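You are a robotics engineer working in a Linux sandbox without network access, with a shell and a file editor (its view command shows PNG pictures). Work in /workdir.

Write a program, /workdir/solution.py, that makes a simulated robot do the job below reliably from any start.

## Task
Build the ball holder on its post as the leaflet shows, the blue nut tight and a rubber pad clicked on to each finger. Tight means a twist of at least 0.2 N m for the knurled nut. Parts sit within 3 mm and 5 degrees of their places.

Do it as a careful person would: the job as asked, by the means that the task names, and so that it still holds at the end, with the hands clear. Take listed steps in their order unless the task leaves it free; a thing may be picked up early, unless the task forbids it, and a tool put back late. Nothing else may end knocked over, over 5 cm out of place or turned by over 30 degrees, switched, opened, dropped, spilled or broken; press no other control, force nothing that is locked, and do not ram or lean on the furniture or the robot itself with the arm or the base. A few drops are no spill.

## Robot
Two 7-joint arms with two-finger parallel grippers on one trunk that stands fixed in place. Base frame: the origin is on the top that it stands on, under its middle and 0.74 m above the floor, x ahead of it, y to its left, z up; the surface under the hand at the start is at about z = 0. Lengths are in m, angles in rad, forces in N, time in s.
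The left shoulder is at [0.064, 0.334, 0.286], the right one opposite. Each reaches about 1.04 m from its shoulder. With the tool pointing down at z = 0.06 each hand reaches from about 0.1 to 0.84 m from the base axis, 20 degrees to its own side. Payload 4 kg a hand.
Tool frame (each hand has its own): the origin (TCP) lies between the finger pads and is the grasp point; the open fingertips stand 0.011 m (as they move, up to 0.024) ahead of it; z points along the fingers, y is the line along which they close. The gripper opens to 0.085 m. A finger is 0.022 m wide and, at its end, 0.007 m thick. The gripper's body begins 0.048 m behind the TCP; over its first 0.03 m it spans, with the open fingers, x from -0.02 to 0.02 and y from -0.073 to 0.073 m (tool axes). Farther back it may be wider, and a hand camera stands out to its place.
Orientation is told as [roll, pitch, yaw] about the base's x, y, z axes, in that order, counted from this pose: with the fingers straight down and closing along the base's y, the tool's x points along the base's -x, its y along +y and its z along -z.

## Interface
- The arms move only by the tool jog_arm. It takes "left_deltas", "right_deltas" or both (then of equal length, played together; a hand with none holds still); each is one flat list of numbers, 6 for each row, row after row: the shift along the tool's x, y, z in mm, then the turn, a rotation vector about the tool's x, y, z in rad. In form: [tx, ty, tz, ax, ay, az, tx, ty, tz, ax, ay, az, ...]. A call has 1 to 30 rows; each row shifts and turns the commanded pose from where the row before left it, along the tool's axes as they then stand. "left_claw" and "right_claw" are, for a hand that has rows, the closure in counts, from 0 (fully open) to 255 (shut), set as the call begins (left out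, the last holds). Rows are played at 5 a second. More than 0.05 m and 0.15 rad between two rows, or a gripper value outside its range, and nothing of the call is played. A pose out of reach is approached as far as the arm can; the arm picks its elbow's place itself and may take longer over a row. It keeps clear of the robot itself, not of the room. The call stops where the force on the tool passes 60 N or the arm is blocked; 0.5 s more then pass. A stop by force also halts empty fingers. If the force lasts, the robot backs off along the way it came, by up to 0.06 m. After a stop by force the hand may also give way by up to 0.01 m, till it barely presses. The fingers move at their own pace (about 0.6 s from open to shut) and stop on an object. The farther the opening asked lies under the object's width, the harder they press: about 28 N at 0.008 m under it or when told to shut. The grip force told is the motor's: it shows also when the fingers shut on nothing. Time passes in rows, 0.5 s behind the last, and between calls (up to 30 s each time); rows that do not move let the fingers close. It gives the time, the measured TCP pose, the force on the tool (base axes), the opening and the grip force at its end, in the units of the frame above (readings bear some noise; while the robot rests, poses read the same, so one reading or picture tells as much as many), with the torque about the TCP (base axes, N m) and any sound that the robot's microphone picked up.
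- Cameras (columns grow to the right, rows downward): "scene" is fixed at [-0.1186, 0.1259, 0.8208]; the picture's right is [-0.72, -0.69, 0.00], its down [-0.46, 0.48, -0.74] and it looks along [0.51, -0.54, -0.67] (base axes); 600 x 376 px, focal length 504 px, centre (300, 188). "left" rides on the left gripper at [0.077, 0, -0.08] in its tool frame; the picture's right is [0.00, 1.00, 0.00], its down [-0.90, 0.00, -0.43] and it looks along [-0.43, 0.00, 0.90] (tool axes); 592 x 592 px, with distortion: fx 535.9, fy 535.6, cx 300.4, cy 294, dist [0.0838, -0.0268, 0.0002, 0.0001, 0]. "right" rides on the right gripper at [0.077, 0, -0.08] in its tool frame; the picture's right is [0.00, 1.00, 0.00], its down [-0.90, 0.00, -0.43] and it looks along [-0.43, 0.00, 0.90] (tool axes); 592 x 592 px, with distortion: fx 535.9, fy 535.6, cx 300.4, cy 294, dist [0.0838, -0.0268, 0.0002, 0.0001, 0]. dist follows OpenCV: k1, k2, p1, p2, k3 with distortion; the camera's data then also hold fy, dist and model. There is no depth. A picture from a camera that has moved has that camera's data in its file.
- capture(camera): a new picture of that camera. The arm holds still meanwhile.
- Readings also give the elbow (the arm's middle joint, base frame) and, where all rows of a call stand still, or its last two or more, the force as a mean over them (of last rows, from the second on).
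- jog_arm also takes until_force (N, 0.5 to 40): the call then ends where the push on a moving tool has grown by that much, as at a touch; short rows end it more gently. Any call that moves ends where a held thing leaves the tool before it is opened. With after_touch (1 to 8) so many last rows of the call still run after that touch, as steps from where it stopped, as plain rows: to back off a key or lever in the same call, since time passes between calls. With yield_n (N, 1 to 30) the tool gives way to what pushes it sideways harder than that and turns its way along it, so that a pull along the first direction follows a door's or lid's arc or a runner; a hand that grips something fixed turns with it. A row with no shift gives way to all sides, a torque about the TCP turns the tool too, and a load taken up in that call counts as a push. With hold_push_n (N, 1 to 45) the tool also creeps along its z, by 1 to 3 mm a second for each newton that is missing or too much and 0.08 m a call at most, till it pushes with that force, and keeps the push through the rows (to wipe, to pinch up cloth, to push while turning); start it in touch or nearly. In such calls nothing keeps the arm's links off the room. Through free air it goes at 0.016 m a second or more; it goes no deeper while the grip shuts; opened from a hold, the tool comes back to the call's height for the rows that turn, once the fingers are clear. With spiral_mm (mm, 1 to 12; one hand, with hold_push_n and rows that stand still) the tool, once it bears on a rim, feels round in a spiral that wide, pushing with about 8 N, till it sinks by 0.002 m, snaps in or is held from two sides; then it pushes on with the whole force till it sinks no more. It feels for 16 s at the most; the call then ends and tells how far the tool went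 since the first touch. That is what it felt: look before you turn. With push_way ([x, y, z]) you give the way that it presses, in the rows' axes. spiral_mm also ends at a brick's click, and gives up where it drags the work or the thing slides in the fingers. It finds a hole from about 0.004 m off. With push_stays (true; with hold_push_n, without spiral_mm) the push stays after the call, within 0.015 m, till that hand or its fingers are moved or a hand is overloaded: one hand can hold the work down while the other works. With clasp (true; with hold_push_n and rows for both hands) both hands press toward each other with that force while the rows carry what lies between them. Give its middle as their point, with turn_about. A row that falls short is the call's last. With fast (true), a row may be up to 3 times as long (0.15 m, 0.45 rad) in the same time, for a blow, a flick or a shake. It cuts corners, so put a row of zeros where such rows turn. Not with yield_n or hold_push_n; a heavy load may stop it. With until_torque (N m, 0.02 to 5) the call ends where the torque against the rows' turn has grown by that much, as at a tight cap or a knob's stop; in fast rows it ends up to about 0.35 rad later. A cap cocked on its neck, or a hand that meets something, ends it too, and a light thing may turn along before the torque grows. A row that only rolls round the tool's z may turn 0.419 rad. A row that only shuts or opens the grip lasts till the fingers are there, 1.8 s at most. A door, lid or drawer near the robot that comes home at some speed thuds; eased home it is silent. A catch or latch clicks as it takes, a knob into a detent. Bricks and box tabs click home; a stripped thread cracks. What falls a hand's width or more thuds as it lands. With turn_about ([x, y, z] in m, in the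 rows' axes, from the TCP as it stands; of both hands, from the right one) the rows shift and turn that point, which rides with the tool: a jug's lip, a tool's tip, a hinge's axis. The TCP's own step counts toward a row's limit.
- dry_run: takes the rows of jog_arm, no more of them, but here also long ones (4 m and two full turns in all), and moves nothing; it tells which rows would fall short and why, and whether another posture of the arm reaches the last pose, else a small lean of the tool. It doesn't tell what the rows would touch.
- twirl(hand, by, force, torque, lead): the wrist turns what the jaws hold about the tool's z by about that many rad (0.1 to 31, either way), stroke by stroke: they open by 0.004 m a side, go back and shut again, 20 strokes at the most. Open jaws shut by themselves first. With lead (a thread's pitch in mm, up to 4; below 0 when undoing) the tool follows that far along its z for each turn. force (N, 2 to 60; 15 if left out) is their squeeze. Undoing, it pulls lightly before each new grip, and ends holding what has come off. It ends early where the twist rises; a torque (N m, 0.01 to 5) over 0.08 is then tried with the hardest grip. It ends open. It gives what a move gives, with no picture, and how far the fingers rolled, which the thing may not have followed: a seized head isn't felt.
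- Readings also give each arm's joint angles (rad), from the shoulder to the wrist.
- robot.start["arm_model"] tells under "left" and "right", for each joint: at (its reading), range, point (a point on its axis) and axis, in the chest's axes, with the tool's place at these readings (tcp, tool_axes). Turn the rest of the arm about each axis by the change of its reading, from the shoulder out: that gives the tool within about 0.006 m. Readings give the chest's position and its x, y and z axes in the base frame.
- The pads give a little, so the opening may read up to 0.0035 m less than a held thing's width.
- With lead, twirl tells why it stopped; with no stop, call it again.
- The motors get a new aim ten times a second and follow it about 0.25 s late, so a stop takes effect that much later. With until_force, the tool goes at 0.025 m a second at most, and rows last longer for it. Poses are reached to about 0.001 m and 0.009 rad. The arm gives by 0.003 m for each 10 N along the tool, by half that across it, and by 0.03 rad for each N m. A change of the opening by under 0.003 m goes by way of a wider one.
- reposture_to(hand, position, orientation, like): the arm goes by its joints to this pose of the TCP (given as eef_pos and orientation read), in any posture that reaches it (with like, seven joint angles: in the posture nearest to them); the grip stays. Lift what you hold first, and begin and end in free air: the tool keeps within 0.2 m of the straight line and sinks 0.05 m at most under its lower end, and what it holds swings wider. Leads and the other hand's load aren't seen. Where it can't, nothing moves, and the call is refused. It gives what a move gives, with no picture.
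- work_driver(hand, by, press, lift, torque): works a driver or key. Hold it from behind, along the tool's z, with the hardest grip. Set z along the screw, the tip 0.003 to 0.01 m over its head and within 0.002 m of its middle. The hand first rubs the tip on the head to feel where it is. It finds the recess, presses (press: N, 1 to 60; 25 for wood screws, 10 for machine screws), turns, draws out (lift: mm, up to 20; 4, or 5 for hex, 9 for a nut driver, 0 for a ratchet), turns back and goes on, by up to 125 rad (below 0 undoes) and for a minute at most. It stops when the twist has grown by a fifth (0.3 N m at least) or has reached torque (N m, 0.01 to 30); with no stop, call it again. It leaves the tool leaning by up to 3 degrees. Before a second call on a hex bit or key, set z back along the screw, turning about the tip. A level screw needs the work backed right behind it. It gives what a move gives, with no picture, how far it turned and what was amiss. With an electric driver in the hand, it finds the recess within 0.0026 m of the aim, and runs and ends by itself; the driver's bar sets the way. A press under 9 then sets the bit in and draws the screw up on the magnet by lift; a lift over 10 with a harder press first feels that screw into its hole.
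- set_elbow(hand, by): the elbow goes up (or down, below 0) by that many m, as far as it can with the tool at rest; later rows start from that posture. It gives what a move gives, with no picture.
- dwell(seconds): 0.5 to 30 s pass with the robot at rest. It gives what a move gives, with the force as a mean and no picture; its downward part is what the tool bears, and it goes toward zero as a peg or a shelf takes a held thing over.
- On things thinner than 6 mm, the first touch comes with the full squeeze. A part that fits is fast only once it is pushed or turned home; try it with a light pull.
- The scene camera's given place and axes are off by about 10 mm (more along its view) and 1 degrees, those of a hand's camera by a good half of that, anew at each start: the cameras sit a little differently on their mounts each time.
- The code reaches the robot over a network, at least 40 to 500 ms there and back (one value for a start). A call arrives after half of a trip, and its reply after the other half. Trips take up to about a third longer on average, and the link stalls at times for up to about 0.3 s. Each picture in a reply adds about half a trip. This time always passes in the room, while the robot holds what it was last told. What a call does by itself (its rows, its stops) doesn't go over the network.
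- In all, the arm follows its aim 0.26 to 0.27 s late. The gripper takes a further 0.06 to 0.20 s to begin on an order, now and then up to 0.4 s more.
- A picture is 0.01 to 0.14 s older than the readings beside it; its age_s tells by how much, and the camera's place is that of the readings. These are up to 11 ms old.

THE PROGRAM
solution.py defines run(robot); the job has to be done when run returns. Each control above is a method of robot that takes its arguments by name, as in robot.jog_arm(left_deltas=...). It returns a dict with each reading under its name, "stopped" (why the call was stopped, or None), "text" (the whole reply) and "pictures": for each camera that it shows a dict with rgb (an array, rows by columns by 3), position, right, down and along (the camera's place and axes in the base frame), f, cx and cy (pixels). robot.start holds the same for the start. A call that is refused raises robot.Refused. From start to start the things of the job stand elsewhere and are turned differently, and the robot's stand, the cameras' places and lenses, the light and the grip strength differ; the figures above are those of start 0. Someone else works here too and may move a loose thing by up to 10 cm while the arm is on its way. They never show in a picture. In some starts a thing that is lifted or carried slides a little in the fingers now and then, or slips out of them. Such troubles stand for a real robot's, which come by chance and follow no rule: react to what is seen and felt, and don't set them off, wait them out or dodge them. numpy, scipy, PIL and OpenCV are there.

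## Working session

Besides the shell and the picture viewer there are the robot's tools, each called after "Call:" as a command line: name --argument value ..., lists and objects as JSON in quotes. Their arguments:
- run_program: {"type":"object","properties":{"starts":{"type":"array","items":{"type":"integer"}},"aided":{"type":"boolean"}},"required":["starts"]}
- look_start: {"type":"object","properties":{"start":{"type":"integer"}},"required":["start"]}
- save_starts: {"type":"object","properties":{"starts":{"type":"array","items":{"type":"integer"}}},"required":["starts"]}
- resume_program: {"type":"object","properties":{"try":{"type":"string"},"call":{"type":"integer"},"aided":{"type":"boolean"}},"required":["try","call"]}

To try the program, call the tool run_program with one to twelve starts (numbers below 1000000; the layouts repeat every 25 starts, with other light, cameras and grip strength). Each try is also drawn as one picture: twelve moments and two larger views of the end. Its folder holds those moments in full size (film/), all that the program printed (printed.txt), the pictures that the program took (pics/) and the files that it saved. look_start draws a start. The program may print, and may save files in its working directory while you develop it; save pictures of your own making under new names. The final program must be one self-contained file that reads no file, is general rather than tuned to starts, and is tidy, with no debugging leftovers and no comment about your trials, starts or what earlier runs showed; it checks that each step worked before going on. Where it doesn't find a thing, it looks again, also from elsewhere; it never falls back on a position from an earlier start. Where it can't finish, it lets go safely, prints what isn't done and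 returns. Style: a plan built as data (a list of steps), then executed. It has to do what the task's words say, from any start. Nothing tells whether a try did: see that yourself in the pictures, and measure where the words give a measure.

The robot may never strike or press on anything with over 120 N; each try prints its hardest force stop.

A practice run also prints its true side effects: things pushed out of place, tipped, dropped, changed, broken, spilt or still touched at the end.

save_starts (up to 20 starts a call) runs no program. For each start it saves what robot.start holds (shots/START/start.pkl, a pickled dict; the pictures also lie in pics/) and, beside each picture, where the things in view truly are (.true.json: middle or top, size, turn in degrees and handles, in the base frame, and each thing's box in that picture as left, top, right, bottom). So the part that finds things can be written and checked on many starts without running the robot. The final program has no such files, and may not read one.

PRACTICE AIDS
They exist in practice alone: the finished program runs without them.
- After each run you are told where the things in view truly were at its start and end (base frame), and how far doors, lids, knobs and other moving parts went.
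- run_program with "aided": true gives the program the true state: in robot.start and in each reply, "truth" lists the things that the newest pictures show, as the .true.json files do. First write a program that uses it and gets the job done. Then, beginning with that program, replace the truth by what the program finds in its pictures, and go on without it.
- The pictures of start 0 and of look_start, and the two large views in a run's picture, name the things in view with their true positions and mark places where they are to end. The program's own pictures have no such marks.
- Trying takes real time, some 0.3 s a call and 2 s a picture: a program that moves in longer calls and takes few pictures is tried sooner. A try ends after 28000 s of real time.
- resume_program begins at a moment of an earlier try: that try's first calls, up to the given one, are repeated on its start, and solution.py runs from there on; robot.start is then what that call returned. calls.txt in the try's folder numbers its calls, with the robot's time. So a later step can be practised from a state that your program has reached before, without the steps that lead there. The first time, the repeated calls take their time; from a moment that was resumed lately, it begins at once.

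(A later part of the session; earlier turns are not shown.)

```bash
cd /workdir; cat src/d_vision.py
```

```text
# ---------------------------------------------------------------- pictures

TONE_MIX = np.array([[-0.5, 1, -0.5], [-1, 0, 1], [1 / 3, 1 / 3, 1 / 3]], np.float32)
MAT_GREEN = 0.135
FLAT = (5, 5, 0, 0, 0, 0.2)

# Support is the share of the outline in view that lies on an edge; seen is the share in view.
Match = namedtuple("Match", "pose support seen")


def told_pose(picture):
    pose = shift(*(1000 * np.asarray(picture["position"])))
    pose[:3, :3] = Rotation.from_matrix(np.array([picture[k] for k in ("right", "down", "along")]).T).as_matrix()
    return pose


def sample(image, pixels):
    pixels = pixels.astype(np.float32)
    return cv2.remap(image, pixels[..., 0], pixels[..., 1], cv2.INTER_LINEAR, borderMode=cv2.BORDER_CONSTANT)


def paint(image, pixels, value):
    hull = cv2.convexHull(np.round(np.clip(pixels, -2000, 2000) * 8).astype(np.int32))
    cv2.fillConvexPoly(image, hull, float(value), shift=3)


class View:
    """One picture, the pose of its camera and the bodies that move with that camera."""

    def __init__(self, picture, pose, jaws=(), mat=None):
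        self.pose, self.jaws = pose, jaws
        self.rgb = picture["rgb"].astype(np.float32)
        self.focal = np.array([picture["f"], picture.get("fy", picture["f"])])
        self.centre = np.array([picture["cx"], picture["cy"]])
        self.lens = picture.get("dist", np.zeros(5))
        tone = np.log(cv2.GaussianBlur(self.rgb, (0, 0), 0.7) + 4) @ TONE_MIX.T
        lit = tone[::4, ::4][tone[::4, ::4, 2] > 3.5]
        green = np.percentile(lit[:, 0], 90) if mat is None else mat[0]
        on_mat = lit[np.abs(lit[:, 0] - green) < 0.04]
        self.mat = np.median(on_mat, 0) if mat is None or len(on_mat) > 500 else mat
        self.tone = tone - self.mat
        self.rgb[..., 1] *= np.exp(MAT_GREEN - self.mat[0])

    def pixels(self, points):
        """Where points in the camera's frame show; far outside for those that do not."""
        k1, k2, p1, p2, k3 = self.lens
        x, y = np.moveaxis(points[..., :2] / np.maximum(points[..., 2:], 1), -1, 0)
        r2 = np.minimum(x * x + y * y, 1)
        scale = 1 + r2 * (k1 + r2 * (k2 + r2 * k3) + 2 * (p1 * y + p2 * x) / np.maximum(r2, 1e-9))
        return np.stack([x * scale + p2 * r2, y * scale + p1 * r2], -1) * self.focal + self.centre

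    def project(self, points):
        return self.pixels(carry(inv(self.pose), points))

    def holds(self, pixels, border=4):
        return ((pixels > border) & (pixels < np.array(self.rgb.shape[1::-1]) - 1 - border)).all(-1)

    def skyline(self, things=()):
        """For each pixel, the greatest height of the known bodies that show there."""
        bodies = [carry(t.pose, piece.points) for t in things for piece in t.kind.pieces if piece.role == BODY]
        image = np.full(self.rgb.shape[:2], -99, np.float32)
        for points in sorted(bodies, key=lambda p: p[:, 2].max()):
            if carry(inv(self.pose), points)[:, 2].min() > 5:
                paint(image, self.project(points), points[:, 2].max())
        for points in self.jaws:
            paint(image, self.project(points), 999)
        return cv2.dilate(image, np.ones((5, 5), np.uint8))

    def likeness(self, kind):
        """1 where a pixel has the colour of that kind, else -1."""
        low, high = np.array(kind.tones, float).T
        return cv2.inRange(self.tone, low, high).astype(np.float32) / 127.5 - 1


def outline(view, kind, seen_as):
    """Points of a part's outline, their normals in the picture, and the pieces they lie on."""
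    bodies = np.zeros(view.rgb.shape[:2], np.uint8)
    loops = []
    for number, piece in enumerate(kind.pieces):
        pixels = view.pixels(carry(seen_as, piece.points))
        order = cv2.convexHull(pixels.astype(np.float32), returnPoints=False).ravel()
        order = np.r_[order, order[0]]
        if piece.role == BODY:
            paint(bodies, pixels, 1)
        if piece.cue:
            sides = np.diff(pixels[order], axis=0)
            loops.append((number, piece.points[order], sides, np.r_[0, np.cumsum(norm(sides) + 1e-9)]))
    spacing = max(2.0, sum(loop[3][-1] for loop in loops) / 330)
    points, normals, pieces = [], [], []
    for number, corners, sides, run in loops:
        stations = np.arange(spacing / 2, run[-1], spacing)
        side = sides[np.searchsorted(run, stations) - 1]
        points.append(np.stack([np.interp(stations, run, c) for c in corners.T], 1))
        normals.append(np.c_[side[:, 1], -side[:, 0]] / norm(side)[:, None])
        pieces.append(np.full(len(stations), number))
    points, normals, pieces = (np.concatenate(a) for a in (points, normals, pieces))
    beside = view.pixels(carry(seen_as, points)) + 2 * normals
    keep = np.array([piece.role != BODY for piece in kind.pieces])[pieces] | (sample(bodies, beside[None])[0] == 0)
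    return points[keep], normals[keep], pieces[keep]


def find_edges(view, pixels, normals, cues, is_hole, reach):
    """How far along each normal the edge lies, and whether there is one."""
    steps = np.arange(-reach - 2.5, reach + 2.6, 0.5)
    lines = pixels[:, None] + steps[:, None] * normals[:, None]
    aside = (normals[:, ::-1] * [1, -1])[:, None]

    colours = sum(sample(view.rgb, lines + k * aside) for k in (-1, 0, 1)) / 3
    strength, contrast = gaussian_filter1d(([np.log(colours + 6), colours] * cues[:, None]).sum(-1), 1.6, order=1) * 2
    strength[:, :5] = strength[:, -5:] = 0
    best = (strength * np.exp(-0.5 * (steps / reach) ** 2)).argmax(1)
    peaks = (strength >= np.roll(strength, 1, 1)) & (strength > np.roll(strength, -1, 1))
    peaks &= strength > 0.35 * strength.max(1, keepdims=True)
    best = np.clip(np.where(is_hole, len(steps) - 1 - peaks[:, ::-1].argmax(1), best), 4, len(steps) - 5)
    rows = np.arange(len(pixels))
    found = strength[rows, best] > 0.025
    for _ in range(3):
        best = best + contrast[rows[:, None], best[:, None] + [-1, 0, 1]].argmax(1) - 1
    before, peak, after = contrast[rows[:, None], best[:, None] + [-1, 0, 1]].T
    found &= (peak >= before) & (peak >= after)
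    return steps[best] + 0.25 * (before - after) / np.minimum(before - 2 * peak + after, -1e-6), found


def fit_outlines(sights, spread, reaches):
    """The numbers, expected within spread of 0, that lay each sight's outline on its edges.

    A sight is a view, its skyline, a kind, and a function from the numbers to
    the part's pose in the camera's frame.
    """
    probes = np.diag(np.asarray(spread, float))[np.flatnonzero(spread)]
    numbers, support, seen = np.zeros(len(probes)), 0.0, 0.0
    for reach in reaches:
        misses, slopes, total, in_view = [], [], 0, 0
        for view, skyline, kind, place in sights:
            poses = np.array([place((numbers + 0.01 * d) @ probes) for d in np.eye(len(probes) + 1)[:, 1:]])
            points, normals, pieces = outline(view, kind, poses[0])
            pixels = view.pixels(carry(poses, points))
            heights = carry(view.pose @ poses[0], points)[:, 2]
            shown = view.holds(pixels[0], 6) & (sample(skyline, pixels[:1])[0] < heights + 1.5)
            total, in_view = total + len(points), in_view + shown.sum()
            if shown.any():
                pixels, normals, owners = pixels[:, shown], normals[shown], [kind.pieces[n] for n in pieces[shown]]
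                offsets, found = find_edges(view, pixels[0], normals, np.array([p.cue for p in owners]),
                                            np.array([p.role == HOLE for p in owners]), reach)
                misses.append(offsets[found])
                slopes.append(((pixels[1:] - pixels[0]) * normals).sum(2).T[found] / 0.01)
        if sum(map(len, misses)) < 8:
            return numbers @ probes, 0.0, in_view / max(total, 1)
        misses, slopes, step = np.concatenate(misses), np.concatenate(slopes), np.zeros(len(probes))
        for softness in np.linspace(1, 0.25, 7) * reach:
            weighted = slopes.T / (1 + ((misses - slopes @ step) / softness) ** 2) * min(1, 6 / reach ** 2)
            step = np.linalg.solve(weighted @ slopes + np.eye(len(probes)), weighted @ misses - numbers)
        numbers = numbers + step
        support, seen = (np.abs(misses - slopes @ step) < 1.2).sum() / in_view, in_view / total
    return numbers @ probes, support, seen


def match(view, skyline, kind, pose, spread, frame=None, slop=3.0):
    """Fit a part from a pose that is within slop of the true one; spread is given in frame."""
    frame = shift(*Thing(kind, pose).middle) if frame is None else frame
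    to_camera, in_frame = inv(view.pose) @ frame, inv(frame) @ pose
    reach = max(4.0, slop * view.focal[0] / apart(view.pose, frame))
    reaches = np.round(np.r_[reach, np.geomspace(reach, 2.5, 4), 2.5] * 2) / 2
    step, support, seen = fit_outlines([(view, skyline, kind, lambda s: to_camera @ nudge(s) @ in_frame)],
                                       spread, reaches)
    return Match(frame @ nudge(step) @ in_frame, support, seen)


@lru_cache(None)
def templates(name, cell):
    """For each rest pose of a kind, its shape from above: positive inside, negative around."""
    kind = KINDS[name]
    size = int(norm(carry(kind.rests, points_of(kind))[..., :2]).max() / cell) + 6
    shapes = []
    for rest in kind.rests:
        inside = np.zeros((2 * size + 1, 2 * size + 1), np.float32)
        for piece in sorted(kind.pieces, key=lambda p: p.role):
            paint(inside, carry(rest, piece.points)[:, :2] / cell + size, 0.001 if piece.role == HOLE else 1)
        gap = cv2.distanceTransform((inside == 0).astype(np.uint8), cv2.DIST_L2, 3)
        around = ((gap > 1.5) & (gap < 4.5)).astype(np.float32)
        shapes.append((inside / inside.sum() - around / around.sum()) / 2)
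    return shapes


def spot(view, skyline, kind, centre, span, least=0.45):
    """Places near centre that look like that kind: for each, the likeliest poses, best first."""
    cell = np.ptp(points_of(kind)[:, 0]).clip(45, 100) / 25
    axis = np.arange(-span, span, cell)
    x, y = np.meshgrid(centre[0] + axis, centre[1] + axis)
    pixels = view.project(np.dstack([x, y, np.full(x.shape, kind.height)]))
    chart = sample(view.likeness(kind) * (skyline < kind.height + 1), pixels)
    if (chart > 0).sum() < 20:
        return []
    scores = np.array([cv2.filter2D(chart, -1, shape, borderType=cv2.BORDER_CONSTANT)
                       for shape in templates(kind.name, cell)])
    best, x, y, scores = scores.max(0).ravel(), x.ravel(), y.ravel(), scores.reshape(len(scores), -1)
    radius, places = np.ptp(points_of(kind)[:, 0]) * 0.45, []
    while best.max() > least and len(places) < 10:
        near = np.flatnonzero((np.hypot(x - x[best.argmax()], y - y[best.argmax()]) < radius) & (best > 0))
        peaks = near[scores[:, near].argmax(1)]
        ranked = np.argsort(-scores[np.arange(len(scores)), peaks])[:6]
        places.append([shift(x[peaks[n]], y[peaks[n]], 0) @ kind.rests[n] for n in ranked])
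        best[near] = 0
    return places


KINDS = {kind.name: kind for kind in (POST, HUB, STAND, FINGER, DISC, NUT, PAD)}
```

```bash
cd /workdir; cat src/e_hand.py src/f_cell.py
```

```text
# ---------------------------------------------------------------- moving a hand

JOINT_LEVERS = np.array([700, 700, 500, 600, 300, 330, 110])
TRAVEL_MARGIN = 12.0
GUARD = 5.0
STILL = [np.zeros(6)]

# A way to one of several goals: its number, and the posture from which the tool goes straight to it.
Way = namedtuple("Way", "cost hand number posture")


class Dropped(Setback):
    """The part has left the fingers."""


class OutOfReach(Setback):
    """No arm has a free way there."""


class Hand:
    """One arm with its gripper and camera."""

    def __init__(self, cell, side):
        self.cell, self.side, self.arm = cell, side, Arm(side)
        self.column = placed(ARM_COLUMN, shift(*self.arm.shoulder[:2], 0))
        self.mount = inv(self.tool) @ told_pose(cell.readings["pictures"][side])
        self.rest = self.posture
        self.mat = None
        self.load = self.hold = self.grips = None
        self.held_width = 0.0

    def read(self, name):
        return np.array(self.cell.readings[f"{self.side}_{name}"], float)

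    @property
    def tool(self):
        pose = shift(*(1000 * self.read("eef_pos")))
        pose[:3, :3] = Rotation.from_euler("xyz", self.read("orientation")).as_matrix()
        return pose @ DOWN

    @property
    def posture(self):
        return self.read("joint angles")

    @property
    def opening(self):
        return 1000 * float(self.read("width"))

    @property
    def other(self):
        return next(hand for hand in self.cell.hands if hand is not self)

    def order(self, control, **arguments):
        """Call a control and return why it stopped, if it did."""
        self.cell.readings = getattr(self.cell.robot, control)(**arguments)
        if self.load:
            self.load.pose = self.tool @ self.hold
            if self.opening < self.held_width - 4:
                self.cell.things.remove(self.load)
                self.load = None
                raise Dropped("the part left the fingers")
        return self.cell.readings["stopped"]

    def jog(self, rows, opening=None, **guards):
        if opening is not None:
            guards[f"{self.side}_claw"] = int(round(255 * (1 - min(opening / FULL_OPENING, 1))))
        return self.order("jog_arm", **{f"{self.side}_deltas": np.ravel(rows).tolist()}, **guards)

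    def rows_to(self, goal, stride):
        """Rows that take the tool straight to the goal."""
        pose = self.tool
        way, spin = at(goal) - at(pose), step_of(inv(pose) @ goal)[3:]
        count = min(int(max(norm(way) / stride, norm(spin) / 0.1)) + 1, 26)
        rows = []
        for _ in range(count):
            rows.append(np.r_[way @ pose[:3, :3], spin] / count)
            pose = pose @ nudge(rows[-1])
        return rows

    def glide(self, goal, opening=None, stride=25, **guards):
        """Go straight to the goal through free air and come to rest."""
        if self.jog(self.rows_to(goal, stride) + STILL, opening, **guards):
            raise Setback(f"the hand met something: {self.cell.readings['stopped']}")

    def settle(self, goal, opening=None, **guards):
        """Glide to the goal and take up what is left of the way."""
        for _ in range(3):
            self.glide(goal, opening, **guards)
            if apart(self.tool, goal) < 0.4 and norm(step_of(inv(goal) @ self.tool)[3:]) < 0.006:
                break

    def press(self, depth, stride, force, **guards):
        """Go down by that much, or till something bears the tool; returns whether something did."""
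        return bool(self.jog(self.rows_to(raised(self.tool, -depth), stride), until_force=force, **guards))

    def look(self):
        picture = self.cell.robot.capture(camera=self.side)["pictures"][self.side]
        view = View(picture, self.tool @ self.mount, carry(self.tool, jaw_blocks(self.opening)), self.mat)
        record(self, view)  # dev
        return view

    def balls(self, opening, load=None, hold=None):
        """Balls in the tool's frame that fill the gripper and its load."""
        carried = [carry_balls(hold, balls_of(load.kind))] if load else []
        return np.vstack([BODY_BALLS, jaw_balls(opening)] + carried)

    def other_arm(self):
        other = self.other
        posture = other.rest if self.cell.active is other else other.posture
        return np.vstack([other.arm.link_balls(posture), carry_balls(other.arm.tool(posture), other.balls(85))])

    def tool_room(self, tools, balls, ignore):
        balls = carry_balls(tools, balls)
        solids = self.cell.solids(ignore) + self.column + self.other.column
        return np.minimum(clearance(balls, solids), ball_clearance(balls, self.other_arm()))

    def link_room(self, postures):
        links, body = self.arm.link_balls(postures), carry_balls(self.arm.tool(postures), BODY_BALLS)
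        folded = norm(links[..., :4, None, :3] - body[..., None, :, :3]) - links[..., :4, None, 3] - body[..., None, :, 3]
        around = clearance(links, self.cell.solids([self.load, self.other.load]) + self.other.column + [BENCH_TOP])
        return np.minimum.reduce([folded.min((-1, -2)), around, ball_clearance(links, self.other_arm())]) - 8

    def rooms(self, postures):
        """How clear the gripper and its load are of things and of the bench, and how clear the links are."""
        tools, balls = self.arm.tool(postures), self.balls(self.opening, self.load, self.hold)
        return np.stack([self.tool_room(tools, balls, [self.load]), clearance(carry_balls(tools, balls), [BENCH_TOP]),
                         self.link_room(postures)], -1)

    def ways(self, chains, costs, balls, ignore=(), start=None):
        """The ways along chains of poses that straight moves join, cheapest first."""
        chains = np.array(chains)
        postures = self.arm.solve(chains)
        spare = slack(postures).min(0)
        cost = (costs[:, None] + effort(self.posture if start is None else start, postures[0])
                + 0.4 * np.abs(postures[0, ..., 2]) + 5 * np.maximum(0.35 - spare, 0)
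                + 3 * np.maximum(0.3 - np.abs(postures[..., 5]).min(0), 0) + (postures[0, ..., 5] < 0))
        cost[(spare < 0.1) | ~(np.abs(postures - postures[0]).max((0, -1)) < 0.9)] = np.inf
        order = np.argsort(cost.min(1))[:np.isfinite(cost.min(1)).sum()]
        for batch in (order[first:first + 40] for first in range(0, len(order), 40)):
            stops = chains[:, batch]
            tools = np.vstack([stops[:1], *(np.linspace(a, b, 4)[1:] for a, b in zip(stops, stops[1:]))])
            room = self.tool_room(tools, balls, ignore)
            is_free = (room[0] > TRAVEL_MARGIN) & (room.min(0) > 0.5)
            is_free &= clearance(carry_balls(stops, balls[balls[:, 3] > 0]), [BENCH_TOP]).min(0) > 0.3
            totals = cost[batch] + np.where(is_free, 0.2 * np.maximum(10 - room.min(0), 0), np.inf)[:, None]
            rows, branches = np.unravel_index(np.argsort(totals, None)[:np.isfinite(totals).sum()], totals.shape)
            if len(rows):
                is_free = self.link_room(postures[:, batch[rows], branches]).min(0) > TRAVEL_MARGIN + 3
                for row, branch in zip(rows[is_free], branches[is_free]):
                    yield Way(totals[row, branch], self, batch[row], postures[0, batch[row], branch])

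    def ways_to(self, poses, costs):
        """The ways to poses in free air."""
        return self.ways([poses], costs, self.balls(self.opening, self.load, self.hold), [self.load])

    def withdraw(self):
        """Go straight up or back, if that gives the gripper more room to swing."""
        up, back = grid([0, 20, 45, 80], [0, 20, 45])
        share = np.linspace(0, 1, 6)[:, None]
        tools = raised(backed(self.tool, share * back), share * up)
        options = self.arm.solve(tools, self.posture[2:3])
        change = np.nan_to_num(effort(self.posture, options), nan=9.0)
        postures = np.take_along_axis(options, change.argmin(-1)[..., None, None], -2)[..., 0, :]
        is_reached = (slack(postures[1:]).min(0) > 0.03) & (change.min(-1).max(0) < 1)
        rooms = np.minimum(self.rooms(np.nan_to_num(postures)), TRAVEL_MARGIN + 2)
        cost = (up + back) / 30 + 3 * (rooms[0] - rooms.min(0))[:, :2].sum(1) - rooms[-1].sum(1)
        best = np.where(is_reached, cost, np.inf).argmin()
        if best:
            self.glide(tools[-1, best], until_force=GUARD)

    def detours(self, start, goal):
        """Free postures above and around the direct way."""
        between = np.linspace(start, goal, 5)
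        options = self.arm.solve(shift(*grid([0, -90], [0], [40, 110, 220]))[:, None] @ self.arm.tool(between))
        cost = np.where(slack(options) > 0.08, effort(between[:, None], options), np.inf)
        lifted = np.take_along_axis(options, cost.argmin(-1)[..., None, None], -2)[np.isfinite(cost.min(-1)), 0]
        swing, lean, bend = grid([-0.4, 0.2, 0.7], [0.1, 0.45], [1.1, 1.7])
        high = np.c_[swing, lean, 0 * swing, bend]
        found = np.vstack([lifted] + [np.c_[high, np.tile(q[4:], (len(high), 1))] for q in between[::2]])
        return found[self.rooms(found).min(1) > TRAVEL_MARGIN]

    def route(self, goal):
        """The postures of the cheapest free way to the goal."""
        start = self.posture
        nodes = np.vstack([start, goal, self.detours(start, goal)])
        margins = np.minimum(self.rooms(nodes) - 1.5, TRAVEL_MARGIN)
        to_goal = effort(nodes, goal)
        queue, done = [(0.0, 0.0, (0,))], set()
        while queue:
            _, cost, path = heapq.heappop(queue)
            node = path[-1]
            leg = list(path[-2:])
            if node in done or (node and not self.is_free(*nodes[leg], margins[leg].min(0))):
                continue
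            if node == 1:
                return nodes[list(path[1:])]
            done.add(node)
            for other, more in enumerate(effort(nodes[node], nodes) + 0.25):
                heapq.heappush(queue, (cost + more + to_goal[other], cost + more, path + (other,)))
        raise Setback("no free way for the arm")

    def is_free(self, start, goal, margins):
        postures = np.linspace(start, goal, int(np.abs(goal - start) @ JOINT_LEVERS / 18) + 7)
        return all((self.rooms(part) >= margins).all() for part in (postures[3::6], postures))

    def swing(self, start, goal):
        """Go by the joints, in legs that the arm accepts and over which the tool stays near a straight line."""
        path, pose = at(self.arm.tool(np.linspace(start, goal, 11))), self.arm.tool(goal)
        bow = norm(path - np.linspace(path[0], path[-1], 11)).max()
        if bow < 130 and path[:, 2].min() > path[[0, -1], 2].min() - 35:
            try:
                if self.order("reposture_to", hand=self.side, position=(at(pose) / 1000).tolist(), like=goal.tolist(),
                              orientation=Rotation.from_matrix((pose @ DOWN)[:3, :3]).as_euler("xyz").tolist()):
                    raise Setback(f"the arm met something: {self.cell.readings['stopped']}")
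                return
            except self.cell.robot.Refused:
                if np.abs(goal - start).max() < 0.15:
                    raise
        self.swing(start, (start + goal) / 2)
        self.swing((start + goal) / 2, goal)

    def travel(self, goal):
        """Go to a posture by a free way, after the other arm has made room."""
        if self.cell.active is not self:
            self.other.travel(self.other.rest)
            self.cell.active = self
        if np.abs(goal - self.posture).max() > 0.07 or apart(self.arm.tool(goal), self.tool) > 3:
            self.withdraw()
            for posture in self.route(goal):
                self.swing(self.posture, posture)


def cheapest(ways_by_hand):
    """The cheapest of the hands' ways; changing hands costs extra."""
    firsts = [way for way in (next(iter(ways), None) for ways in ways_by_hand) if way]
    if not firsts:
        raise OutOfReach("no way to reach it")
    return min(firsts, key=lambda way: way.cost + 3 * (way.hand is not way.hand.cell.active))


# ---------------------------------------------------------------- finding things

WANTED = {STAND.name: 2, HUB.name: 1, FINGER.name: 6, DISC.name: 1, NUT.name: 1, PAD.name: 6}
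LEAST_SUPPORT = 0.6


class Cell:
    """The robot and all that is known about its bench."""

    def __init__(self, robot):
        self.robot, self.readings = robot, robot.start
        self.hands = [Hand(self, "right"), Hand(self, "left")]
        self.active = self.hands[1]
        self.workers = []
        self.things = []

    @property
    def post(self):
        return self.fitted(POST)[0]

    def fitted(self, kind):
        return [thing for thing in self.things if thing.kind is kind and thing.is_fitted]

    def loose(self, kind):
        return [thing for thing in self.things if thing.kind is kind and not thing.is_fitted]

    def others(self, *but):
        return [thing for thing in self.things if thing not in but]

    def solids(self, ignore=()):
        around = placed(SURROUNDINGS + ([] if self.fitted(LEAFLET) else [ANY_LEAFLET]), shift(*at(self.post.pose)))
        return CAMERA_POLE + around + [solid for thing in self.others(*ignore) for solid in thing.solids]


def look_at(hands, target, distance, lean=0.0, yaw=None, aside=0.0):
    """Look at the target with one of the hands, as near to that lean and yaw as can be."""
    leans, sides, yaws = grid([0, 0.25, 0.5, 0.75], angles(6), angles(12))
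    leans, sides, yaws = (a[(leans > 0) | (sides == 0)] for a in (leans, sides, yaws))
    cameras = shift(*target) @ rz(sides) @ ry(leans) @ rz(yaws - sides) @ DOWN @ shift(aside, abs(aside) / 2, -distance)
    costs = 6 * np.abs(leans - lean) + (0 if yaw is None else 3 * np.abs(wrapped(yaws - yaw)))
    way = cheapest(hand.ways_to(cameras @ inv(hand.mount), costs) for hand in hands)
    way.hand.travel(way.posture)
    way.hand.jog(STILL, None if way.hand.load else FULL_OPENING)
    return way.hand, way.hand.look()


def best_match(view, skyline, kind, guesses, spread, slop=4.0, frame=None):
    found = max((match(view, skyline, kind, guess, spread, frame, slop) for guess in guesses), key=lambda m: m.support)
    return match(view, skyline, kind, found.pose, spread, frame, 1.5)


def posts_in(view, centre, span):
    skyline = view.skyline()
    found = [best_match(view, skyline, POST, guesses[:2], (5, 5, 10, 0.02, 0.02, 0.2))
             for guesses in spot(view, skyline, POST, centre, span, 0.3)]
    return sorted((m for m in found if m.support > 0.45 and norm(at(m.pose)) > 140), key=lambda m: -m.support)


def find_post(cell):
    """Find the post roughly, and give each arm a place to rest."""
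    picture = cell.robot.capture(camera="scene")["pictures"]["scene"]
    found = posts_in(View(picture, told_pose(picture)), (300, -200), 550)
    for hand in cell.hands:
        found = found or posts_in(hand.look(), at(hand.tool), 450)
    if not found:
        for hand in cell.hands:
            hand.glide(shift(-40, -50 * hand.arm.sign, 30) @ hand.tool, until_force=10)
        raise Setback("the post is not in view")
    cell.things = [Thing(POST, levelled(found[0].pose, 0), True)]
    for hand in cell.hands[::-1]:
        side = cell.post.pose[1, 3] - 430 * hand.arm.sign
        side = min(side, -330) if hand.side == "right" else max(side, 330)
        x, y, yaw = grid([200, 280, 360], side + hand.arm.sign * np.array([-40, 0, 60, 250]), angles(8))
        hand.rest = cheapest([hand.ways_to(shift(x, y, 400) @ rz(yaw) @ DOWN, np.abs(y - side) / 40)]).posture
        if hand is cell.active:
            hand.travel(hand.rest)
    log("post", at(cell.post.pose), found[0].support)


def calibrate(cell, hand):
    """Find where the hand's camera truly sits, and the post with it, from several views of the plate."""
    views, tools, sights = [], [], []
    yaw = None
    for distance, lean, aside in ((330, 0, 0), (310, 0, 85), (190, 0.25, 0), (310, 0, -85), (220, 0.5, 0), (180, 0, 0)):
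        _, view = look_at([hand], at(cell.post.pose), distance, lean, yaw, aside)
        if yaw is None:
            yaw, turning = yaw_of(view.pose @ DOWN), -np.sign(hand.posture[6]) * hand.arm.sign
        yaw += 0.7 * turning
        found = posts_in(view, at(cell.post.pose), 130)
        if found:
            views.append(view)
            tools.append(hand.tool)
            sights.append(found[0])
            if len(views) == 1 and not cell.workers:
                cell.post.pose = levelled(found[0].pose, 0)
        log("calib", hand.side, distance, hand.posture, found and (at(found[0].pose), found[0].support))
    if len(views) < 4:
        raise Setback("the plate was not seen often enough")

    def plate_from(tool, numbers):
        return inv(tool @ hand.mount @ nudge(numbers[:6])) @ shift(*numbers[6:8], 0) @ cell.post.pose @ rz(numbers[8])

    def misses(numbers):
        corners = POST.pieces[0].points
        return np.ravel([view.pixels(carry(plate_from(tool, numbers), corners)) - view.project(carry(m.pose, corners))
                         for view, tool, m in zip(views, tools, sights)])

    rough = least_squares(misses, np.zeros(9), loss="soft_l1", x_scale="jac").x
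    fine, support, _ = fit_outlines(
        [(view, view.skyline(), POST, lambda n, tool=tool: plate_from(tool, rough + n)) for view, tool in zip(views, tools)],
        (3, 3, 3, 0.01, 0.01, 0.01, 3, 3, 0.02), (5, 4, 3, 2.5, 2.5))
    numbers = rough + fine
    log("calibrated", hand.side, numbers * [1, 1, 1, 1e3, 1e3, 1e3, 1, 1, 1e3], fine[:3], support)
    if support < 0.6:
        raise Setback("the views of the plate do not agree")
    hand.mount = hand.mount @ nudge(numbers[:6])
    hand.mat = np.median([view.mat for view in views], 0)
    cell.post.pose = shift(*numbers[6:8], 0) @ cell.post.pose @ rz(numbers[8])
    log("post", at(cell.post.pose), yaw_of(cell.post.pose) / DEG)
    cell.workers.append(hand)


def calibrate_cameras(cell):
    """Calibrate each hand that can work at the post."""
    for hand in cell.hands:
        above = raised(cell.post.pose, 150) @ rz(angles(4)) @ DOWN
        if hand not in cell.workers and (slack(hand.arm.solve(above)) > 0.15).any():
            calibrate(cell, hand)


def leaflet_in(views, post):
    """The leaflet's pose: where its white border and the bench beside it show best."""
    def rim(out):
        foot = np.c_[np.full(17, -max(out, 0)), np.linspace(-200, 200, 17), np.zeros(17)]
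        sides = np.c_[np.zeros(16), np.repeat([-210 - out, 210 + out], 8), np.tile(np.linspace(10, 150, 8), 2)]
        return np.vstack([foot + max(-out, 0) * LEAFLET_FACE[:3, 2], carry(LEAFLET_FACE, sides)])

    points, signs = np.vstack([rim(-7), rim(10)]), np.repeat([1, -1], 33)
    charts = [cv2.blur(view.likeness(LEAFLET) + 1, (7, 7)) * (view.skyline() < 0) for view in views]
    best = shift(*(at(post.pose) + [250, 0, 0]))
    for dx, dy, dyaw in ((80, 180, 0.35), (10, 20, 0.05)):
        x, y, yaw = grid(np.linspace(-dx, dx, 17), np.linspace(-dy, dy, 25), np.linspace(-dyaw, dyaw, 15))
        poses = best @ shift(x, y, 0) @ rz(yaw)
        scores = sum(sample(chart, view.project(carry(poses, points))) @ signs for chart, view in zip(charts, views))
        best = poses[scores.argmax()]
    return best if scores.max() > 25 else None


def loose_match(cell, view, skyline, kind, guesses, slop):
    """Fit a part that lies about. A finger may lie any way up, with its belly on the bench or propped up."""
    if kind is not FINGER:
        return best_match(view, skyline, kind, guesses, FLAT, slop)
    props = [solid for thing in cell.loose(STAND) + [cell.post] for solid in thing.solids]
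    if len(guesses) == 1:
        guesses = guesses[0] @ SPINDLE @ rz(np.array([0, -20, 20]) * DEG) @ inv(SPINDLE)
    is_propped = clearance(carry_balls(guesses[0], balls_of(FINGER)), props) < 4
    if not is_propped:
        rays = at(view.pose) - at(guesses @ BELLY)
        guesses = shift(*(rays.T * (BELLY_RADIUS - at(guesses @ BELLY)[:, 2]) / rays[:, 2])) @ guesses
    return best_match(view, skyline, kind, guesses, (5, 5, 3 if is_propped else 0, 0.15, 0.15, 0.15), slop)


def sightings(cell, view, kind, known, span):
    """The parts of a kind around the middle of a view, best first."""
    skyline = view.skyline(cell.others(*known))
    centre = at(view.pose) - view.pose[:3, 2] * view.pose[2, 3] / min(view.pose[2, 2], -0.5)
    found = [loose_match(cell, view, skyline, kind, thing.pose[None], 3) for thing in known]
    for guesses in spot(view, np.where(skyline > 25, skyline, 0), kind, centre, span):
        middle = Thing(kind, guesses[0]).middle
        if not any(m.support > 0.88 and norm(Thing(kind, m.pose).middle - middle) < 12 for m in found):
            ray = at(view.pose) - middle
            floor = sample(skyline, view.project(middle[None])[None])[0, 0].clip(0, STAND_HEIGHT) * (kind is not STAND)
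            found.append(loose_match(cell, view, skyline, kind, shift(*(ray * floor / ray[2])) @ guesses, 4))
    return found[:len(known)], sorted(found, key=lambda m: -m.support * min(m.seen + 0.2, 1))


def notice(cell, view, span=300):
    """Bring what is known about the loose parts up to date with a view."""
    for kind in (KINDS[name] for name in WANTED):
        known = [t for t in cell.loose(kind) if view.holds(view.project(t.middle[None]), -20).all()
                 and all(t is not hand.load for hand in cell.hands)]
        checks, found = sightings(cell, view, kind, known, span)
        gone = [t for t, m in zip(known, checks) if m.seen > 0.75 and m.support < LEAST_SUPPORT]
        taken = []
        for m in found:
            middle, distance = Thing(kind, m.pose).middle, apart(view.pose, m.pose) / max(m.seen, 0.01)
            if m.support < LEAST_SUPPORT or m.seen < 0.55 or any(norm(middle - other) < 19 for other in taken):
                continue
            taken.append(middle)
            same = [t for t in cell.loose(kind) if norm(t.middle - middle) < 19]
            if not same and is_on_bench(cell, middle, gone):
                same = sorted(gone, key=lambda t: norm(t.middle - middle)) or [Thing(kind, m.pose)]
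                cell.things = cell.others(same[0]) + same[:1]
                log("new", kind.name, middle, m.support, m.seen, len(gone))
            if same and (same[0] in gone or distance < 1.2 * same[0].seen_from):
                same[0].pose, same[0].seen_from = m.pose, distance
                gone = [t for t in gone if t is not same[0]]
        cell.things = cell.others(*gone)
        if gone:  # dev
            log("gone", kind.name, [t.middle for t in gone])


def is_on_bench(cell, middle, ignore):
    """Whether a sighting lies on this station's bench, and not inside something else."""
    return clearance(np.r_[middle, 0][None], cell.solids(ignore)) > 0 and abs(middle[1] - cell.post.pose[1, 3]) < 540


def missing(cell):
    counts = Counter(thing.kind.name for thing in cell.things)
    return [name for name, count in WANTED.items() if counts[name] < count]


def bench_views(cell, places, distance, lean=0.0):
    """Views of places, given from the post; places that cannot be looked at are left out."""
    for x, y in at(cell.post.pose)[:2] + np.array(places):
        try:
            yield look_at(cell.workers, (max(x, 130), y, 0), distance, lean)[1]
        except Setback as setback:
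            log("no view of", x, y, setback)


def survey(cell):
    """Look the bench over for the leaflet and the parts, and again from elsewhere for any that is missing."""
    views = list(bench_views(cell, [(-130, 280), (130, 280), (130, 0), (-130, 0), (-130, -280), (130, -280)], 450))
    leaflet = None if cell.fitted(LEAFLET) else leaflet_in(views, cell.post)
    if leaflet is not None:
        cell.things.append(Thing(LEAFLET, leaflet, True))
    for view in views:
        notice(cell, view)
    again = [(0, -430), (-220, -350), (-220, -120), (0, -140), (200, -140), (200, 140), (0, 140), (-220, 120),
             (-220, 350), (0, 400)]
    for place in again:
        if missing(cell):
            for view in bench_views(cell, [place], 380, 0.25):
                notice(cell, view)
    log("survey", Counter(thing.kind.name for thing in cell.things))
```

```bash
cd /workdir; cat src/g_handling.py src/h_steps.py src/z_plan.py
```

```text
# ---------------------------------------------------------------- taking and placing

HOVER, RETREAT = 80.0, 40.0
LEANS = range(-45, 46, 15)

# Tool poses in a part's frame and their costs, the part's width there, the play beside each
# open jaw, and how far the part may shift and turn along the tool's axes as it is gripped.
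Grips = namedtuple("Grips", "tools costs width play give")
# Poses that a part may be put in, their costs, and from how high it is lowered.
Places = namedtuple("Places", "poses costs rise")

# For each round part: its width, the height where the jaws meet it, and the height of their tips.
ROUND = {HUB.name: (58, 18, 9), DISC.name: (45, 7, 1.8), NUT.name: (27, 12, 3), PAD.name: (21, 11, 2)}


def round_grips(thing, leans=(0,)):
    """Grips across a round part from above."""
    width, height, lowest = ROUND[thing.kind.name]
    lean, yaw = grid(np.array(leans) * DEG, angles(24))
    depth = (height - lowest - 5 * np.abs(np.sin(lean))) / np.cos(lean)
    tools = shift(0, 0, height) @ rz(yaw) @ ry(lean) @ DOWN @ shift(6 * np.sign(lean), 0, depth - tip_reach(width))
    return Grips(tools, 3 * np.abs(lean), width, 6, (1, 0.1, 0.3, 0.003, 0.02, 0.03))


def cross_grips(thing, axis=BELLY, width=BELLY_WIDTH):
    """Grips across a length that lies about level."""
    up = (thing.pose @ axis)[2, :2]
    lean, roll, flip = grid(np.array(LEANS) * DEG, np.array([-15, 0, 15]) * DEG, [0, PI])
    tools = (axis @ rz(np.arctan2(up[1], up[0]) + roll) @ ry(-PI / 2 - lean)
             @ shift(-4 * np.sign(lean), 0, 5.5 - tip_reach(width)) @ rz(PI - flip))
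    jaws = carry_balls(thing.pose @ tools, np.vstack([jaw_balls(width), jaw_balls(width + 10)]))
    short = (0.8 - (jaws[..., 2] - jaws[..., 3]).min(1)).clip(0, 2.5)
    costs = 1.5 * np.abs(lean) + 1.5 * np.abs(roll) + 0.4 * flip + 0.3 * short
    return Grips(inv(thing.pose) @ raised(thing.pose @ tools, short), costs, width, 5, (2, 0.1, 2, 0.1, 0.1, 0.1))


def loose_grips(kind):
    """The ways of gripping a part that only has to be moved, the surest first."""
    if kind is FINGER:
        return [cross_grips, partial(cross_grips, axis=KNOB, width=16.7), partial(cross_grips, axis=TENON, width=9.4)]
    return [partial(round_grips, leans=LEANS)]


def gripper_balls(grips):
    return np.vstack([BODY_BALLS, jaw_balls(grips.width), jaw_balls(grips.width + 2 * grips.play)])


def placing_ways(hand, thing, hold, grips, places, start=None):
    tools = places.poses @ inv(hold)
    return hand.ways([raised(tools, places.rise), tools, backed(tools, RETREAT)], places.costs, gripper_balls(grips),
                     [thing], start)


def taking_ways(hand, thing, grips, places):
    """The ways to take a thing so that it can be put in one of the places, cheapest first."""
    tools, onward, ways = thing.pose @ grips.tools, {}, []
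    costs = grips.costs - 3 * is_before(hand, tools)
    for way in hand.ways([backed(tools, HOVER), tools], costs, gripper_balls(grips), [thing]):
        if len(ways) >= 4 and way.cost > ways[0].cost:
            break
        if way.number not in onward:
            hold = inv(grips.tools[way.number])
            onward[way.number] = next(placing_ways(hand, thing, hold, grips, places, way.posture), None)
            if onward[way.number]:
                ways.append(way._replace(cost=way.cost + onward[way.number].cost))
    return sorted(ways, key=lambda way: way.cost)


def is_before(hand, tools):
    """Which of these tool poses lie straight ahead of the hand."""
    steps = inv(hand.tool) @ backed(tools, HOVER)
    return (norm(at(steps)) < 14) & (np.trace(steps, axis1=1, axis2=2) > 2 + 2 * np.cos(0.17))


def take(cell, thing, grips_for, places):
    """Take a thing so that it can be put in one of the places; returns the hand."""
    looked = None
    for _ in range(5):
        grips = grips_for(thing)
        way = cheapest(taking_ways(hand, thing, grips, places) for hand in cell.workers)
        hand, tools, before = way.hand, thing.pose @ grips.tools, thing.pose
        if hand is looked and is_before(hand, tools)[way.number]:
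            grasp(hand, thing, tools[way.number], grips)
            return hand
        hand.travel(way.posture)
        hand.jog(STILL, FULL_OPENING)
        looked = hand
        if not thing.is_fitted:
            thing.seen_from = np.inf
            notice(cell, hand.look(), 130)
            log("take", thing.kind.name, hand.side, thing.middle, thing.seen_from, step_of(inv(before) @ thing.pose), way.cost, way.number, err(thing))
            if thing.seen_from == np.inf:
                cell.things = cell.others(thing)
                raise Setback(f"the {thing.kind.name} is not where it was")
    raise Setback(f"the {thing.kind.name} is seen differently each time")


def grasp(hand, thing, goal, grips):
    """Close the jaws on a thing, lift it, and check that it came along."""
    opening, entry = grips.width + 2 * grips.play, backed(goal, HOVER)
    hand.glide(backed(goal, 50), opening)
    hand.settle(goal, until_force=GUARD)
    hand.jog(STILL, 0)
    log("grasp", thing.kind.name, hand.opening, hand.read("wrist_force"))
    if not -4.5 < hand.opening - grips.width < 2.5:
        hand.jog(STILL, opening)
        raise Setback(f"the jaws did not close on the {thing.kind.name}")
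    hand.load, hand.hold, hand.grips, hand.held_width = thing, inv(goal) @ thing.pose, grips, hand.opening
    hand.glide(raised(goal, 8))
    hand.glide(backed(raised(goal, 8), 35))
    measure_hold(hand, hand.look())


def measure_hold(hand, view):
    """Correct how the load lies in the jaws from a view of it."""
    thing, contact = hand.load, hand.tool @ shift(0, 0, tip_reach(hand.held_width) - 6)
    guesses = contact @ ry(np.array([0, -6, 6]) * DEG) @ inv(contact) @ hand.tool @ hand.hold
    skyline = view.skyline()
    if thing.kind is FINGER:
        skyline = np.where(view.skyline([t for t in hand.cell.others(thing) if t.kind is FINGER]) > -99, 999, skyline)
    if hand.grips.width == BELLY_WIDTH:
        guesses = (guesses[:, None] @ SPINDLE @ rz(np.array([0, -12, 12]) * DEG) @ inv(SPINDLE)).reshape(-1, 4, 4)
    found = best_match(view, skyline, thing.kind, guesses, hand.grips.give, frame=contact)
    kept = match(view, skyline, thing.kind, thing.pose, np.array(hand.grips.give) / 8, contact, 0.5)
    log("hold", thing.kind.name, kept.support, found.support, found.seen, step_of(inv(contact) @ found.pose @ inv(thing.pose) @ contact) * [1, 1, 1, 57, 57, 57], err(thing), err(Thing(thing.kind, found.pose)))
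    if max(found.support, kept.support) < 0.35:
        raise Setback(f"the {thing.kind.name} does not lie in the jaws as it was taken")
    if found.support > min(kept.support + 0.2, 0.75):
        thing.pose, hand.hold = found.pose, inv(hand.tool) @ found.pose


def carry_to(hand, places):
    """Carry the load above the best of the places and look at it there; returns its number and the view."""
    way = cheapest([placing_ways(hand, hand.load, hand.hold, hand.grips, places)])
    hand.travel(way.posture)
    hand.jog(STILL)
    view = hand.look()
    measure_hold(hand, view)
    log("carry", way.number, way.cost, hand.posture)
    return way.number, view


def tool_for(hand, place, above=0.0):
    """The tool's pose that puts the load that high above a place."""
    return raised(place, above) @ inv(hand.hold)


def height_over(hand, place):
    return hand.load.pose[2, 3] - place[2, 3]


def release(hand):
    """Let go of the load and draw back."""
    thing, hand.load = hand.load, None
    hand.jog(STILL, hand.held_width + 2 * hand.grips.play + 1)
    hand.glide(backed(hand.tool, RETREAT), stride=6, until_force=GUARD)
    return thing


def free_places(cell, thing):
    """Open spots on the bench, away from the post, where a thing can be laid down."""
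    post = at(cell.post.pose)
    x, y = grid(post[0] + np.arange(-180, 181, 30), post[1] + np.arange(-360, 361, 30))
    column = np.array([[0, 0, 0, 50 if thing.kind is FINGER else 25], [0, 0, 170, 80]], float)
    solids = cell.solids([thing]) + [solid for hand in cell.hands for solid in hand.column]
    room = clearance(carry_balls(shift(x, y, 0), column), solids)
    cost = np.hypot(x - thing.middle[0], y - thing.middle[1]) / 100 - room / 15
    cost[(room < 5) | (np.hypot(x - post[0], y - post[1]) < 160) | (x < 140)] = np.inf
    spots, costs = [], []
    while np.isfinite(cost.min()) and len(spots) < 16:
        spots.append(shift(x[cost.argmin()], y[cost.argmin()], 0))
        costs.append(cost.min())
        cost[np.hypot(x - spots[-1][0, 3], y - spots[-1][1, 3]) < 50] = np.inf
    lying = rz(-yaw_of(thing.pose)) @ shift(*-thing.middle) @ thing.pose
    if thing.kind is FINGER and tilt_of(lying) < 0.3:
        lying = ry(37 * DEG) @ lying
    lying = grounded(thing.kind, lying)
    if thing.kind is FINGER and abs(thing.pose[2, 1]) > 0.5:
        side = np.copysign(94 * DEG, thing.pose[2, 1])
        lying = shift(10, 0, BELLY_RADIUS) @ ry(84.5 * DEG) @ rz(side) @ inv(BELLY)
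    return Places((np.array(spots)[:, None] @ rz(angles(8)) @ lying).reshape(-1, 4, 4), np.repeat(costs, 8), 40)


def with_drop(places):
    """The places, and the same a little higher for jaws that reach down past their load."""
    heights = np.array([0, 3, 8])
    poses = raised(places.poses, heights[:, None]).reshape(-1, 4, 4)
    return Places(poses, (places.costs + heights[:, None] / 2).ravel(), places.rise)


def lay_down(hand, places):
    thing, place = hand.load, places.poses[carry_to(hand, places)[0]]
    hand.glide(tool_for(hand, place, 5), until_force=GUARD)
    hand.press(6, 0.7, 2)
    log("relay", thing.kind.name, thing.middle, height_over(hand, place))
    release(hand)
    thing.pose, thing.is_fitted = grounded(thing.kind, place), False


def can_take(cell, thing, grips_for, places):
    return any(taking_ways(hand, thing, grips_for(thing), places) for hand in cell.workers)


def relay(cell, thing, spots):
    """Move a thing to one of these open spots; returns whether there was a way."""
    spots = with_drop(spots)
    for grips_for in loose_grips(thing.kind):
        if can_take(cell, thing, grips_for, spots):
            lay_down(take(cell, thing, grips_for, spots), spots)
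            return True
    return False


def handy_places(cell, thing, grips_for, places):
    """The open spots from which a thing could be taken to one of the places."""
    spots = free_places(cell, thing)
    grips = grips_for(Thing(thing.kind, spots.poses[0]))
    costs = np.full(len(spots.poses), np.inf)
    for hand in cell.workers:
        onward = [next(placing_ways(hand, thing, inv(tool), grips, places), None) for tool in grips.tools]
        onward = grips.costs + [way.cost if way else np.inf for way in onward]
        best = np.argsort(onward)[:8]
        tools = (spots.poses[:, None] @ grips.tools[best]).reshape(-1, 4, 4)
        ways = hand.ways([backed(tools, HOVER), tools], (spots.costs[:, None] + onward[best]).ravel(),
                         gripper_balls(grips), [thing], hand.rest)
        for way in islice(ways, 600):
            costs[way.number // 8] = min(costs[way.number // 8], way.cost)
    return spots._replace(costs=costs)


def fetch(cell, kind, grips_for, places):
    """Take one of the loose parts of a kind; one that cannot be taken where it lies is first moved."""
    if not cell.loose(kind):
        survey(cell)
    things = sorted(cell.loose(kind), key=lambda thing: apart(thing.pose, cell.post.pose))
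    if not things:
        raise Setback(f"no {kind.name} is to be found")
    for thing in things:
        if can_take(cell, thing, grips_for, places):
            return take(cell, thing, grips_for, places)
    for thing in things:
        if relay(cell, thing, handy_places(cell, thing, grips_for, places)):
            return take(cell, thing, grips_for, places)
    raise OutOfReach(f"no {kind.name} can be brought to its place")


# ---------------------------------------------------------------- the assembly steps

# Where a part is tried next when it lands on the rim of its hole, in steps to either side.
PROBES = np.vstack([np.zeros(3), ring(1, 0, 6), ring(1.9, 0, 10, 0.3)])


def insert(hand, place, depth, step, force, probes=PROBES):
    """Lower the load into a place that it enters that far above its seat; returns how high it stayed."""
    for probe in probes:
        hand.settle(tool_for(hand, place @ shift(*(step * probe)), depth + 2.5), until_force=GUARD)
        met = hand.press(6.5, 0.5, 2.5)
        log("probe", probe, met, height_over(hand, place) - depth, hand.read("wrist_force"))
        if height_over(hand, place) < depth - 2.2:
            break
    else:
        raise Setback(f"the {hand.load.kind.name} does not go in")
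    met = hand.press(height_over(hand, place) + 2, 1, force)
    log("seat", met, height_over(hand, place), hand.read("wrist_force"), hand.read("moment"))
    return height_over(hand, place)


def clear_post(cell):
    """Move the small parts away that the built holder would overhang."""
    for thing in cell.loose(FINGER) + cell.loose(DISC) + cell.loose(NUT) + cell.loose(PAD):
        if thing in cell.things and norm((thing.middle - at(cell.post.pose))[:2]) < 140:
            relay(cell, thing, free_places(cell, thing))


def mount_hub(cell):
    places = Places(cell.post.pose @ shift(0, 0, COLLAR_TOP) @ rz(angles(6) + PI / 6), np.zeros(6), 75)
    hand = fetch(cell, HUB, round_grips, places)
    place = places.poses[carry_to(hand, places)[0]]
    hand.settle(tool_for(hand, place, STUD_TOP - COLLAR_TOP + 4))
    insert(hand, place, HEX_TOP - COLLAR_TOP, 0.6, 10)
    hub = release(hand)
    hub.is_fitted = True
    view = hand.look()
    found = match(view, view.skyline(), HUB, place, (1, 1, 1, 0, 0, 0.1))
    log("hub", found.support, step_of(inv(place) @ found.pose) * [1, 1, 1, 57, 57, 57])
    hub.pose = place @ rz(yaw_of(inv(place) @ found.pose))


def heel_grips(finger):
    tools = shift(7, 0, 1) @ rz(np.array([PI, 0])) @ DOWN @ shift(0, 0, -tip_reach(10))
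    return Grips(tools, np.array([0, 1]), 10, 2, (1, 0.1, 0.5, 0.005, 0.02, 0.01))


def socket_grips(finger):
    """Grips across the belly; those that stand steeply over the upright finger are the better ones."""
    grips = cross_grips(finger)
    steepness = -grips.tools[:, 2, 2]
    return grips._replace(costs=grips.costs + np.where(steepness > 0, 4 * (1 - steepness), np.inf))


def socket_places(cell):
    sockets = [socket for socket in cell.fitted(HUB)[0].pose @ SOCKETS
               if all(apart(socket, finger.pose) > 15 for finger in cell.fitted(FINGER))]
    return Places(np.array(sockets), np.zeros(len(sockets)), 50)


def plug_in(hand, places):
    """Put the finger that the hand holds in one of the sockets."""
    place = places.poses[carry_to(hand, places)[0]]
    hand.settle(tool_for(hand, place, TENON_LENGTH + 6))
    hand.look()
    log("near", err(hand.load))
    insert(hand, place, TENON_LENGTH, 2.0, 5)
    hand.look()
    log("in", err(hand.load))
    finger = release(hand)
    finger.is_fitted, finger.pose = True, place @ SAG
    view = hand.look()
    found = match(view, view.skyline(), FINGER, finger.pose, (0.3, 0.3, 3, 0.01, 0.02, 0.02), place)
    log("finger", found.support, found.seen, step_of(inv(place) @ found.pose) * [1, 1, 1, 57, 57, 57], err(finger))


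def vacate_socket(cell):
    """Move a finger on by its heel, from a socket that the next finger can be brought to."""
    places = socket_places(cell)
    for finger in cell.fitted(FINGER):
        cell.things.remove(finger)
        socket = Places((finger.pose @ inv(SAG))[None], np.zeros(1), places.rise)
        is_useful = any(np.isfinite(handy_places(cell, thing, socket_grips, socket).costs).any()
                        for thing in cell.loose(FINGER))
        cell.things.append(finger)
        if is_useful and can_take(cell, finger, heel_grips, places):
            return plug_in(take(cell, finger, heel_grips, places), places)
    raise Setback("no socket can be reached")


def mount_fingers(cell):
    while len(cell.fitted(FINGER)) < 6:
        try:
            hand = fetch(cell, FINGER, socket_grips, socket_places(cell))
        except OutOfReach:
            vacate_socket(cell)
            hand = fetch(cell, FINGER, socket_grips, socket_places(cell))
        plug_in(hand, socket_places(cell))
        snapshot(cell, "finger")  # dev


def stud_places(cell, height):
    hub = cell.fitted(HUB)[0]
    return Places(levelled(hub.pose, height) @ rz(angles(24)), np.zeros(24), 130 - height)


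def mount_disc(cell):
    places = stud_places(cell, DISC_SEAT)
    hand = fetch(cell, DISC, round_grips, places)
    place = places.poses[carry_to(hand, places)[0]]
    insert(hand, place, STUD_TOP - DISC_SEAT, 0.9, 10)
    disc = release(hand)
    disc.is_fitted, disc.pose = True, place
    hand.look()
    log("disc", err(disc))


def mount_nut(cell):
    places = stud_places(cell, STUD_TOP)
    hand = fetch(cell, NUT, round_grips, places)
    place = places.poses[carry_to(hand, places)[0]]
    hand.settle(tool_for(hand, place, 4), until_force=GUARD)
    hand.look()
    log("nut near", err(hand.load))
    snapshot(cell, "nut near")  # dev
    met = hand.press(14, 0.6, 3)
    log("nut on", met, height_over(hand, place))
    nut, hand.load = hand.load, None
    nut.is_fitted = True
    for _ in range(5):
        stopped = hand.order("twirl", hand=hand.side, by=20, torque=0.35, lead=1.25)
        nut.pose = hand.tool @ hand.hold
        hand.look()
        log("twirl", stopped, at(nut.pose), err(nut))
        if stopped:
            break
    hand.glide(backed(hand.tool, RETREAT), until_force=GUARD)


def mount_pads(cell):
    while len(cell.fitted(PAD)) < 6:
        bare = [finger for finger in cell.fitted(FINGER)
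                if all(apart(finger.pose @ PEG, pad.pose) > 15 for pad in cell.fitted(PAD))]
        poses = np.array([finger.pose @ PEG @ rz(angles(12)) for finger in bare]).reshape(-1, 4, 4)
        places = Places(poses, np.zeros(len(poses)), 35)
        hand = fetch(cell, PAD, round_grips, places)
        number, view = carry_to(hand, places)
        finger = bare[number // 12]
        found = match(view, view.skyline([hand.load]), FINGER, finger.pose, (0.3, 0.3, 0.3, 0.01, 0.01, 0.04), finger.pose)
        log("peg", found.support, found.seen, step_of(inv(finger.pose) @ found.pose) * [1, 1, 1, 57, 57, 57], err(Thing(FINGER, found.pose)))
        finger.pose = found.pose
        place = shift(*at(finger.pose @ PEG)) @ rz(yaw_of(poses[number]))
        snapshot(cell, "pad near")  # dev
        insert(hand, place, PEG_LENGTH, 1.0, 25)
        pad = release(hand)
        pad.is_fitted, pad.pose = True, place
        hand.look()
        log("pad", err(pad))


# ---------------------------------------------------------------- the plan

Step = namedtuple("Step", "name action tries")

PLAN = [
    Step("find the post", find_post, 3),
    Step("calibrate the cameras", calibrate_cameras, 3),
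    Step("find the parts", survey, 3),
    Step("clear the space round the post", clear_post, 6),
    Step("put the hub on the post", mount_hub, 6),
    Step("put the six fingers in the hub", mount_fingers, 12),
    Step("put the disc on the fingers' heels", mount_disc, 6),
    Step("screw the nut on", mount_nut, 6),
    Step("click a pad on to each finger", mount_pads, 12),
]


def recover(cell):
    """Back the working hand off, and put down what it holds."""
    hand = cell.active
    if hand.load:
        hand.glide(raised(hand.tool, 30), until_force=GUARD)
        lay_down(hand, with_drop(free_places(cell, hand.load)))
    else:
        hand.glide(backed(hand.tool, RETREAT), until_force=GUARD)


def carry_out(cell, step):
    """Try a step till it has worked; returns what stood in the way if it never did."""
    trouble = None
    for _ in range(step.tries):
        try:
            if trouble:
                recover(cell)
            step.action(cell)
            snapshot(cell, step.name)  # dev
            return None
        except (Setback, cell.robot.Refused) as setback:
            trouble = setback
            log("SETBACK", step.name, repr(setback))
    return trouble


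def run(robot):
    cv2.setNumThreads(1)
    cell = Cell(robot)
    for number, step in enumerate(PLAN):
        trouble = carry_out(cell, step)
        if trouble:
            print(f"Stopped, as {trouble}. Not done: {'; '.join(step.name for step in PLAN[number:])}.")
            return
```

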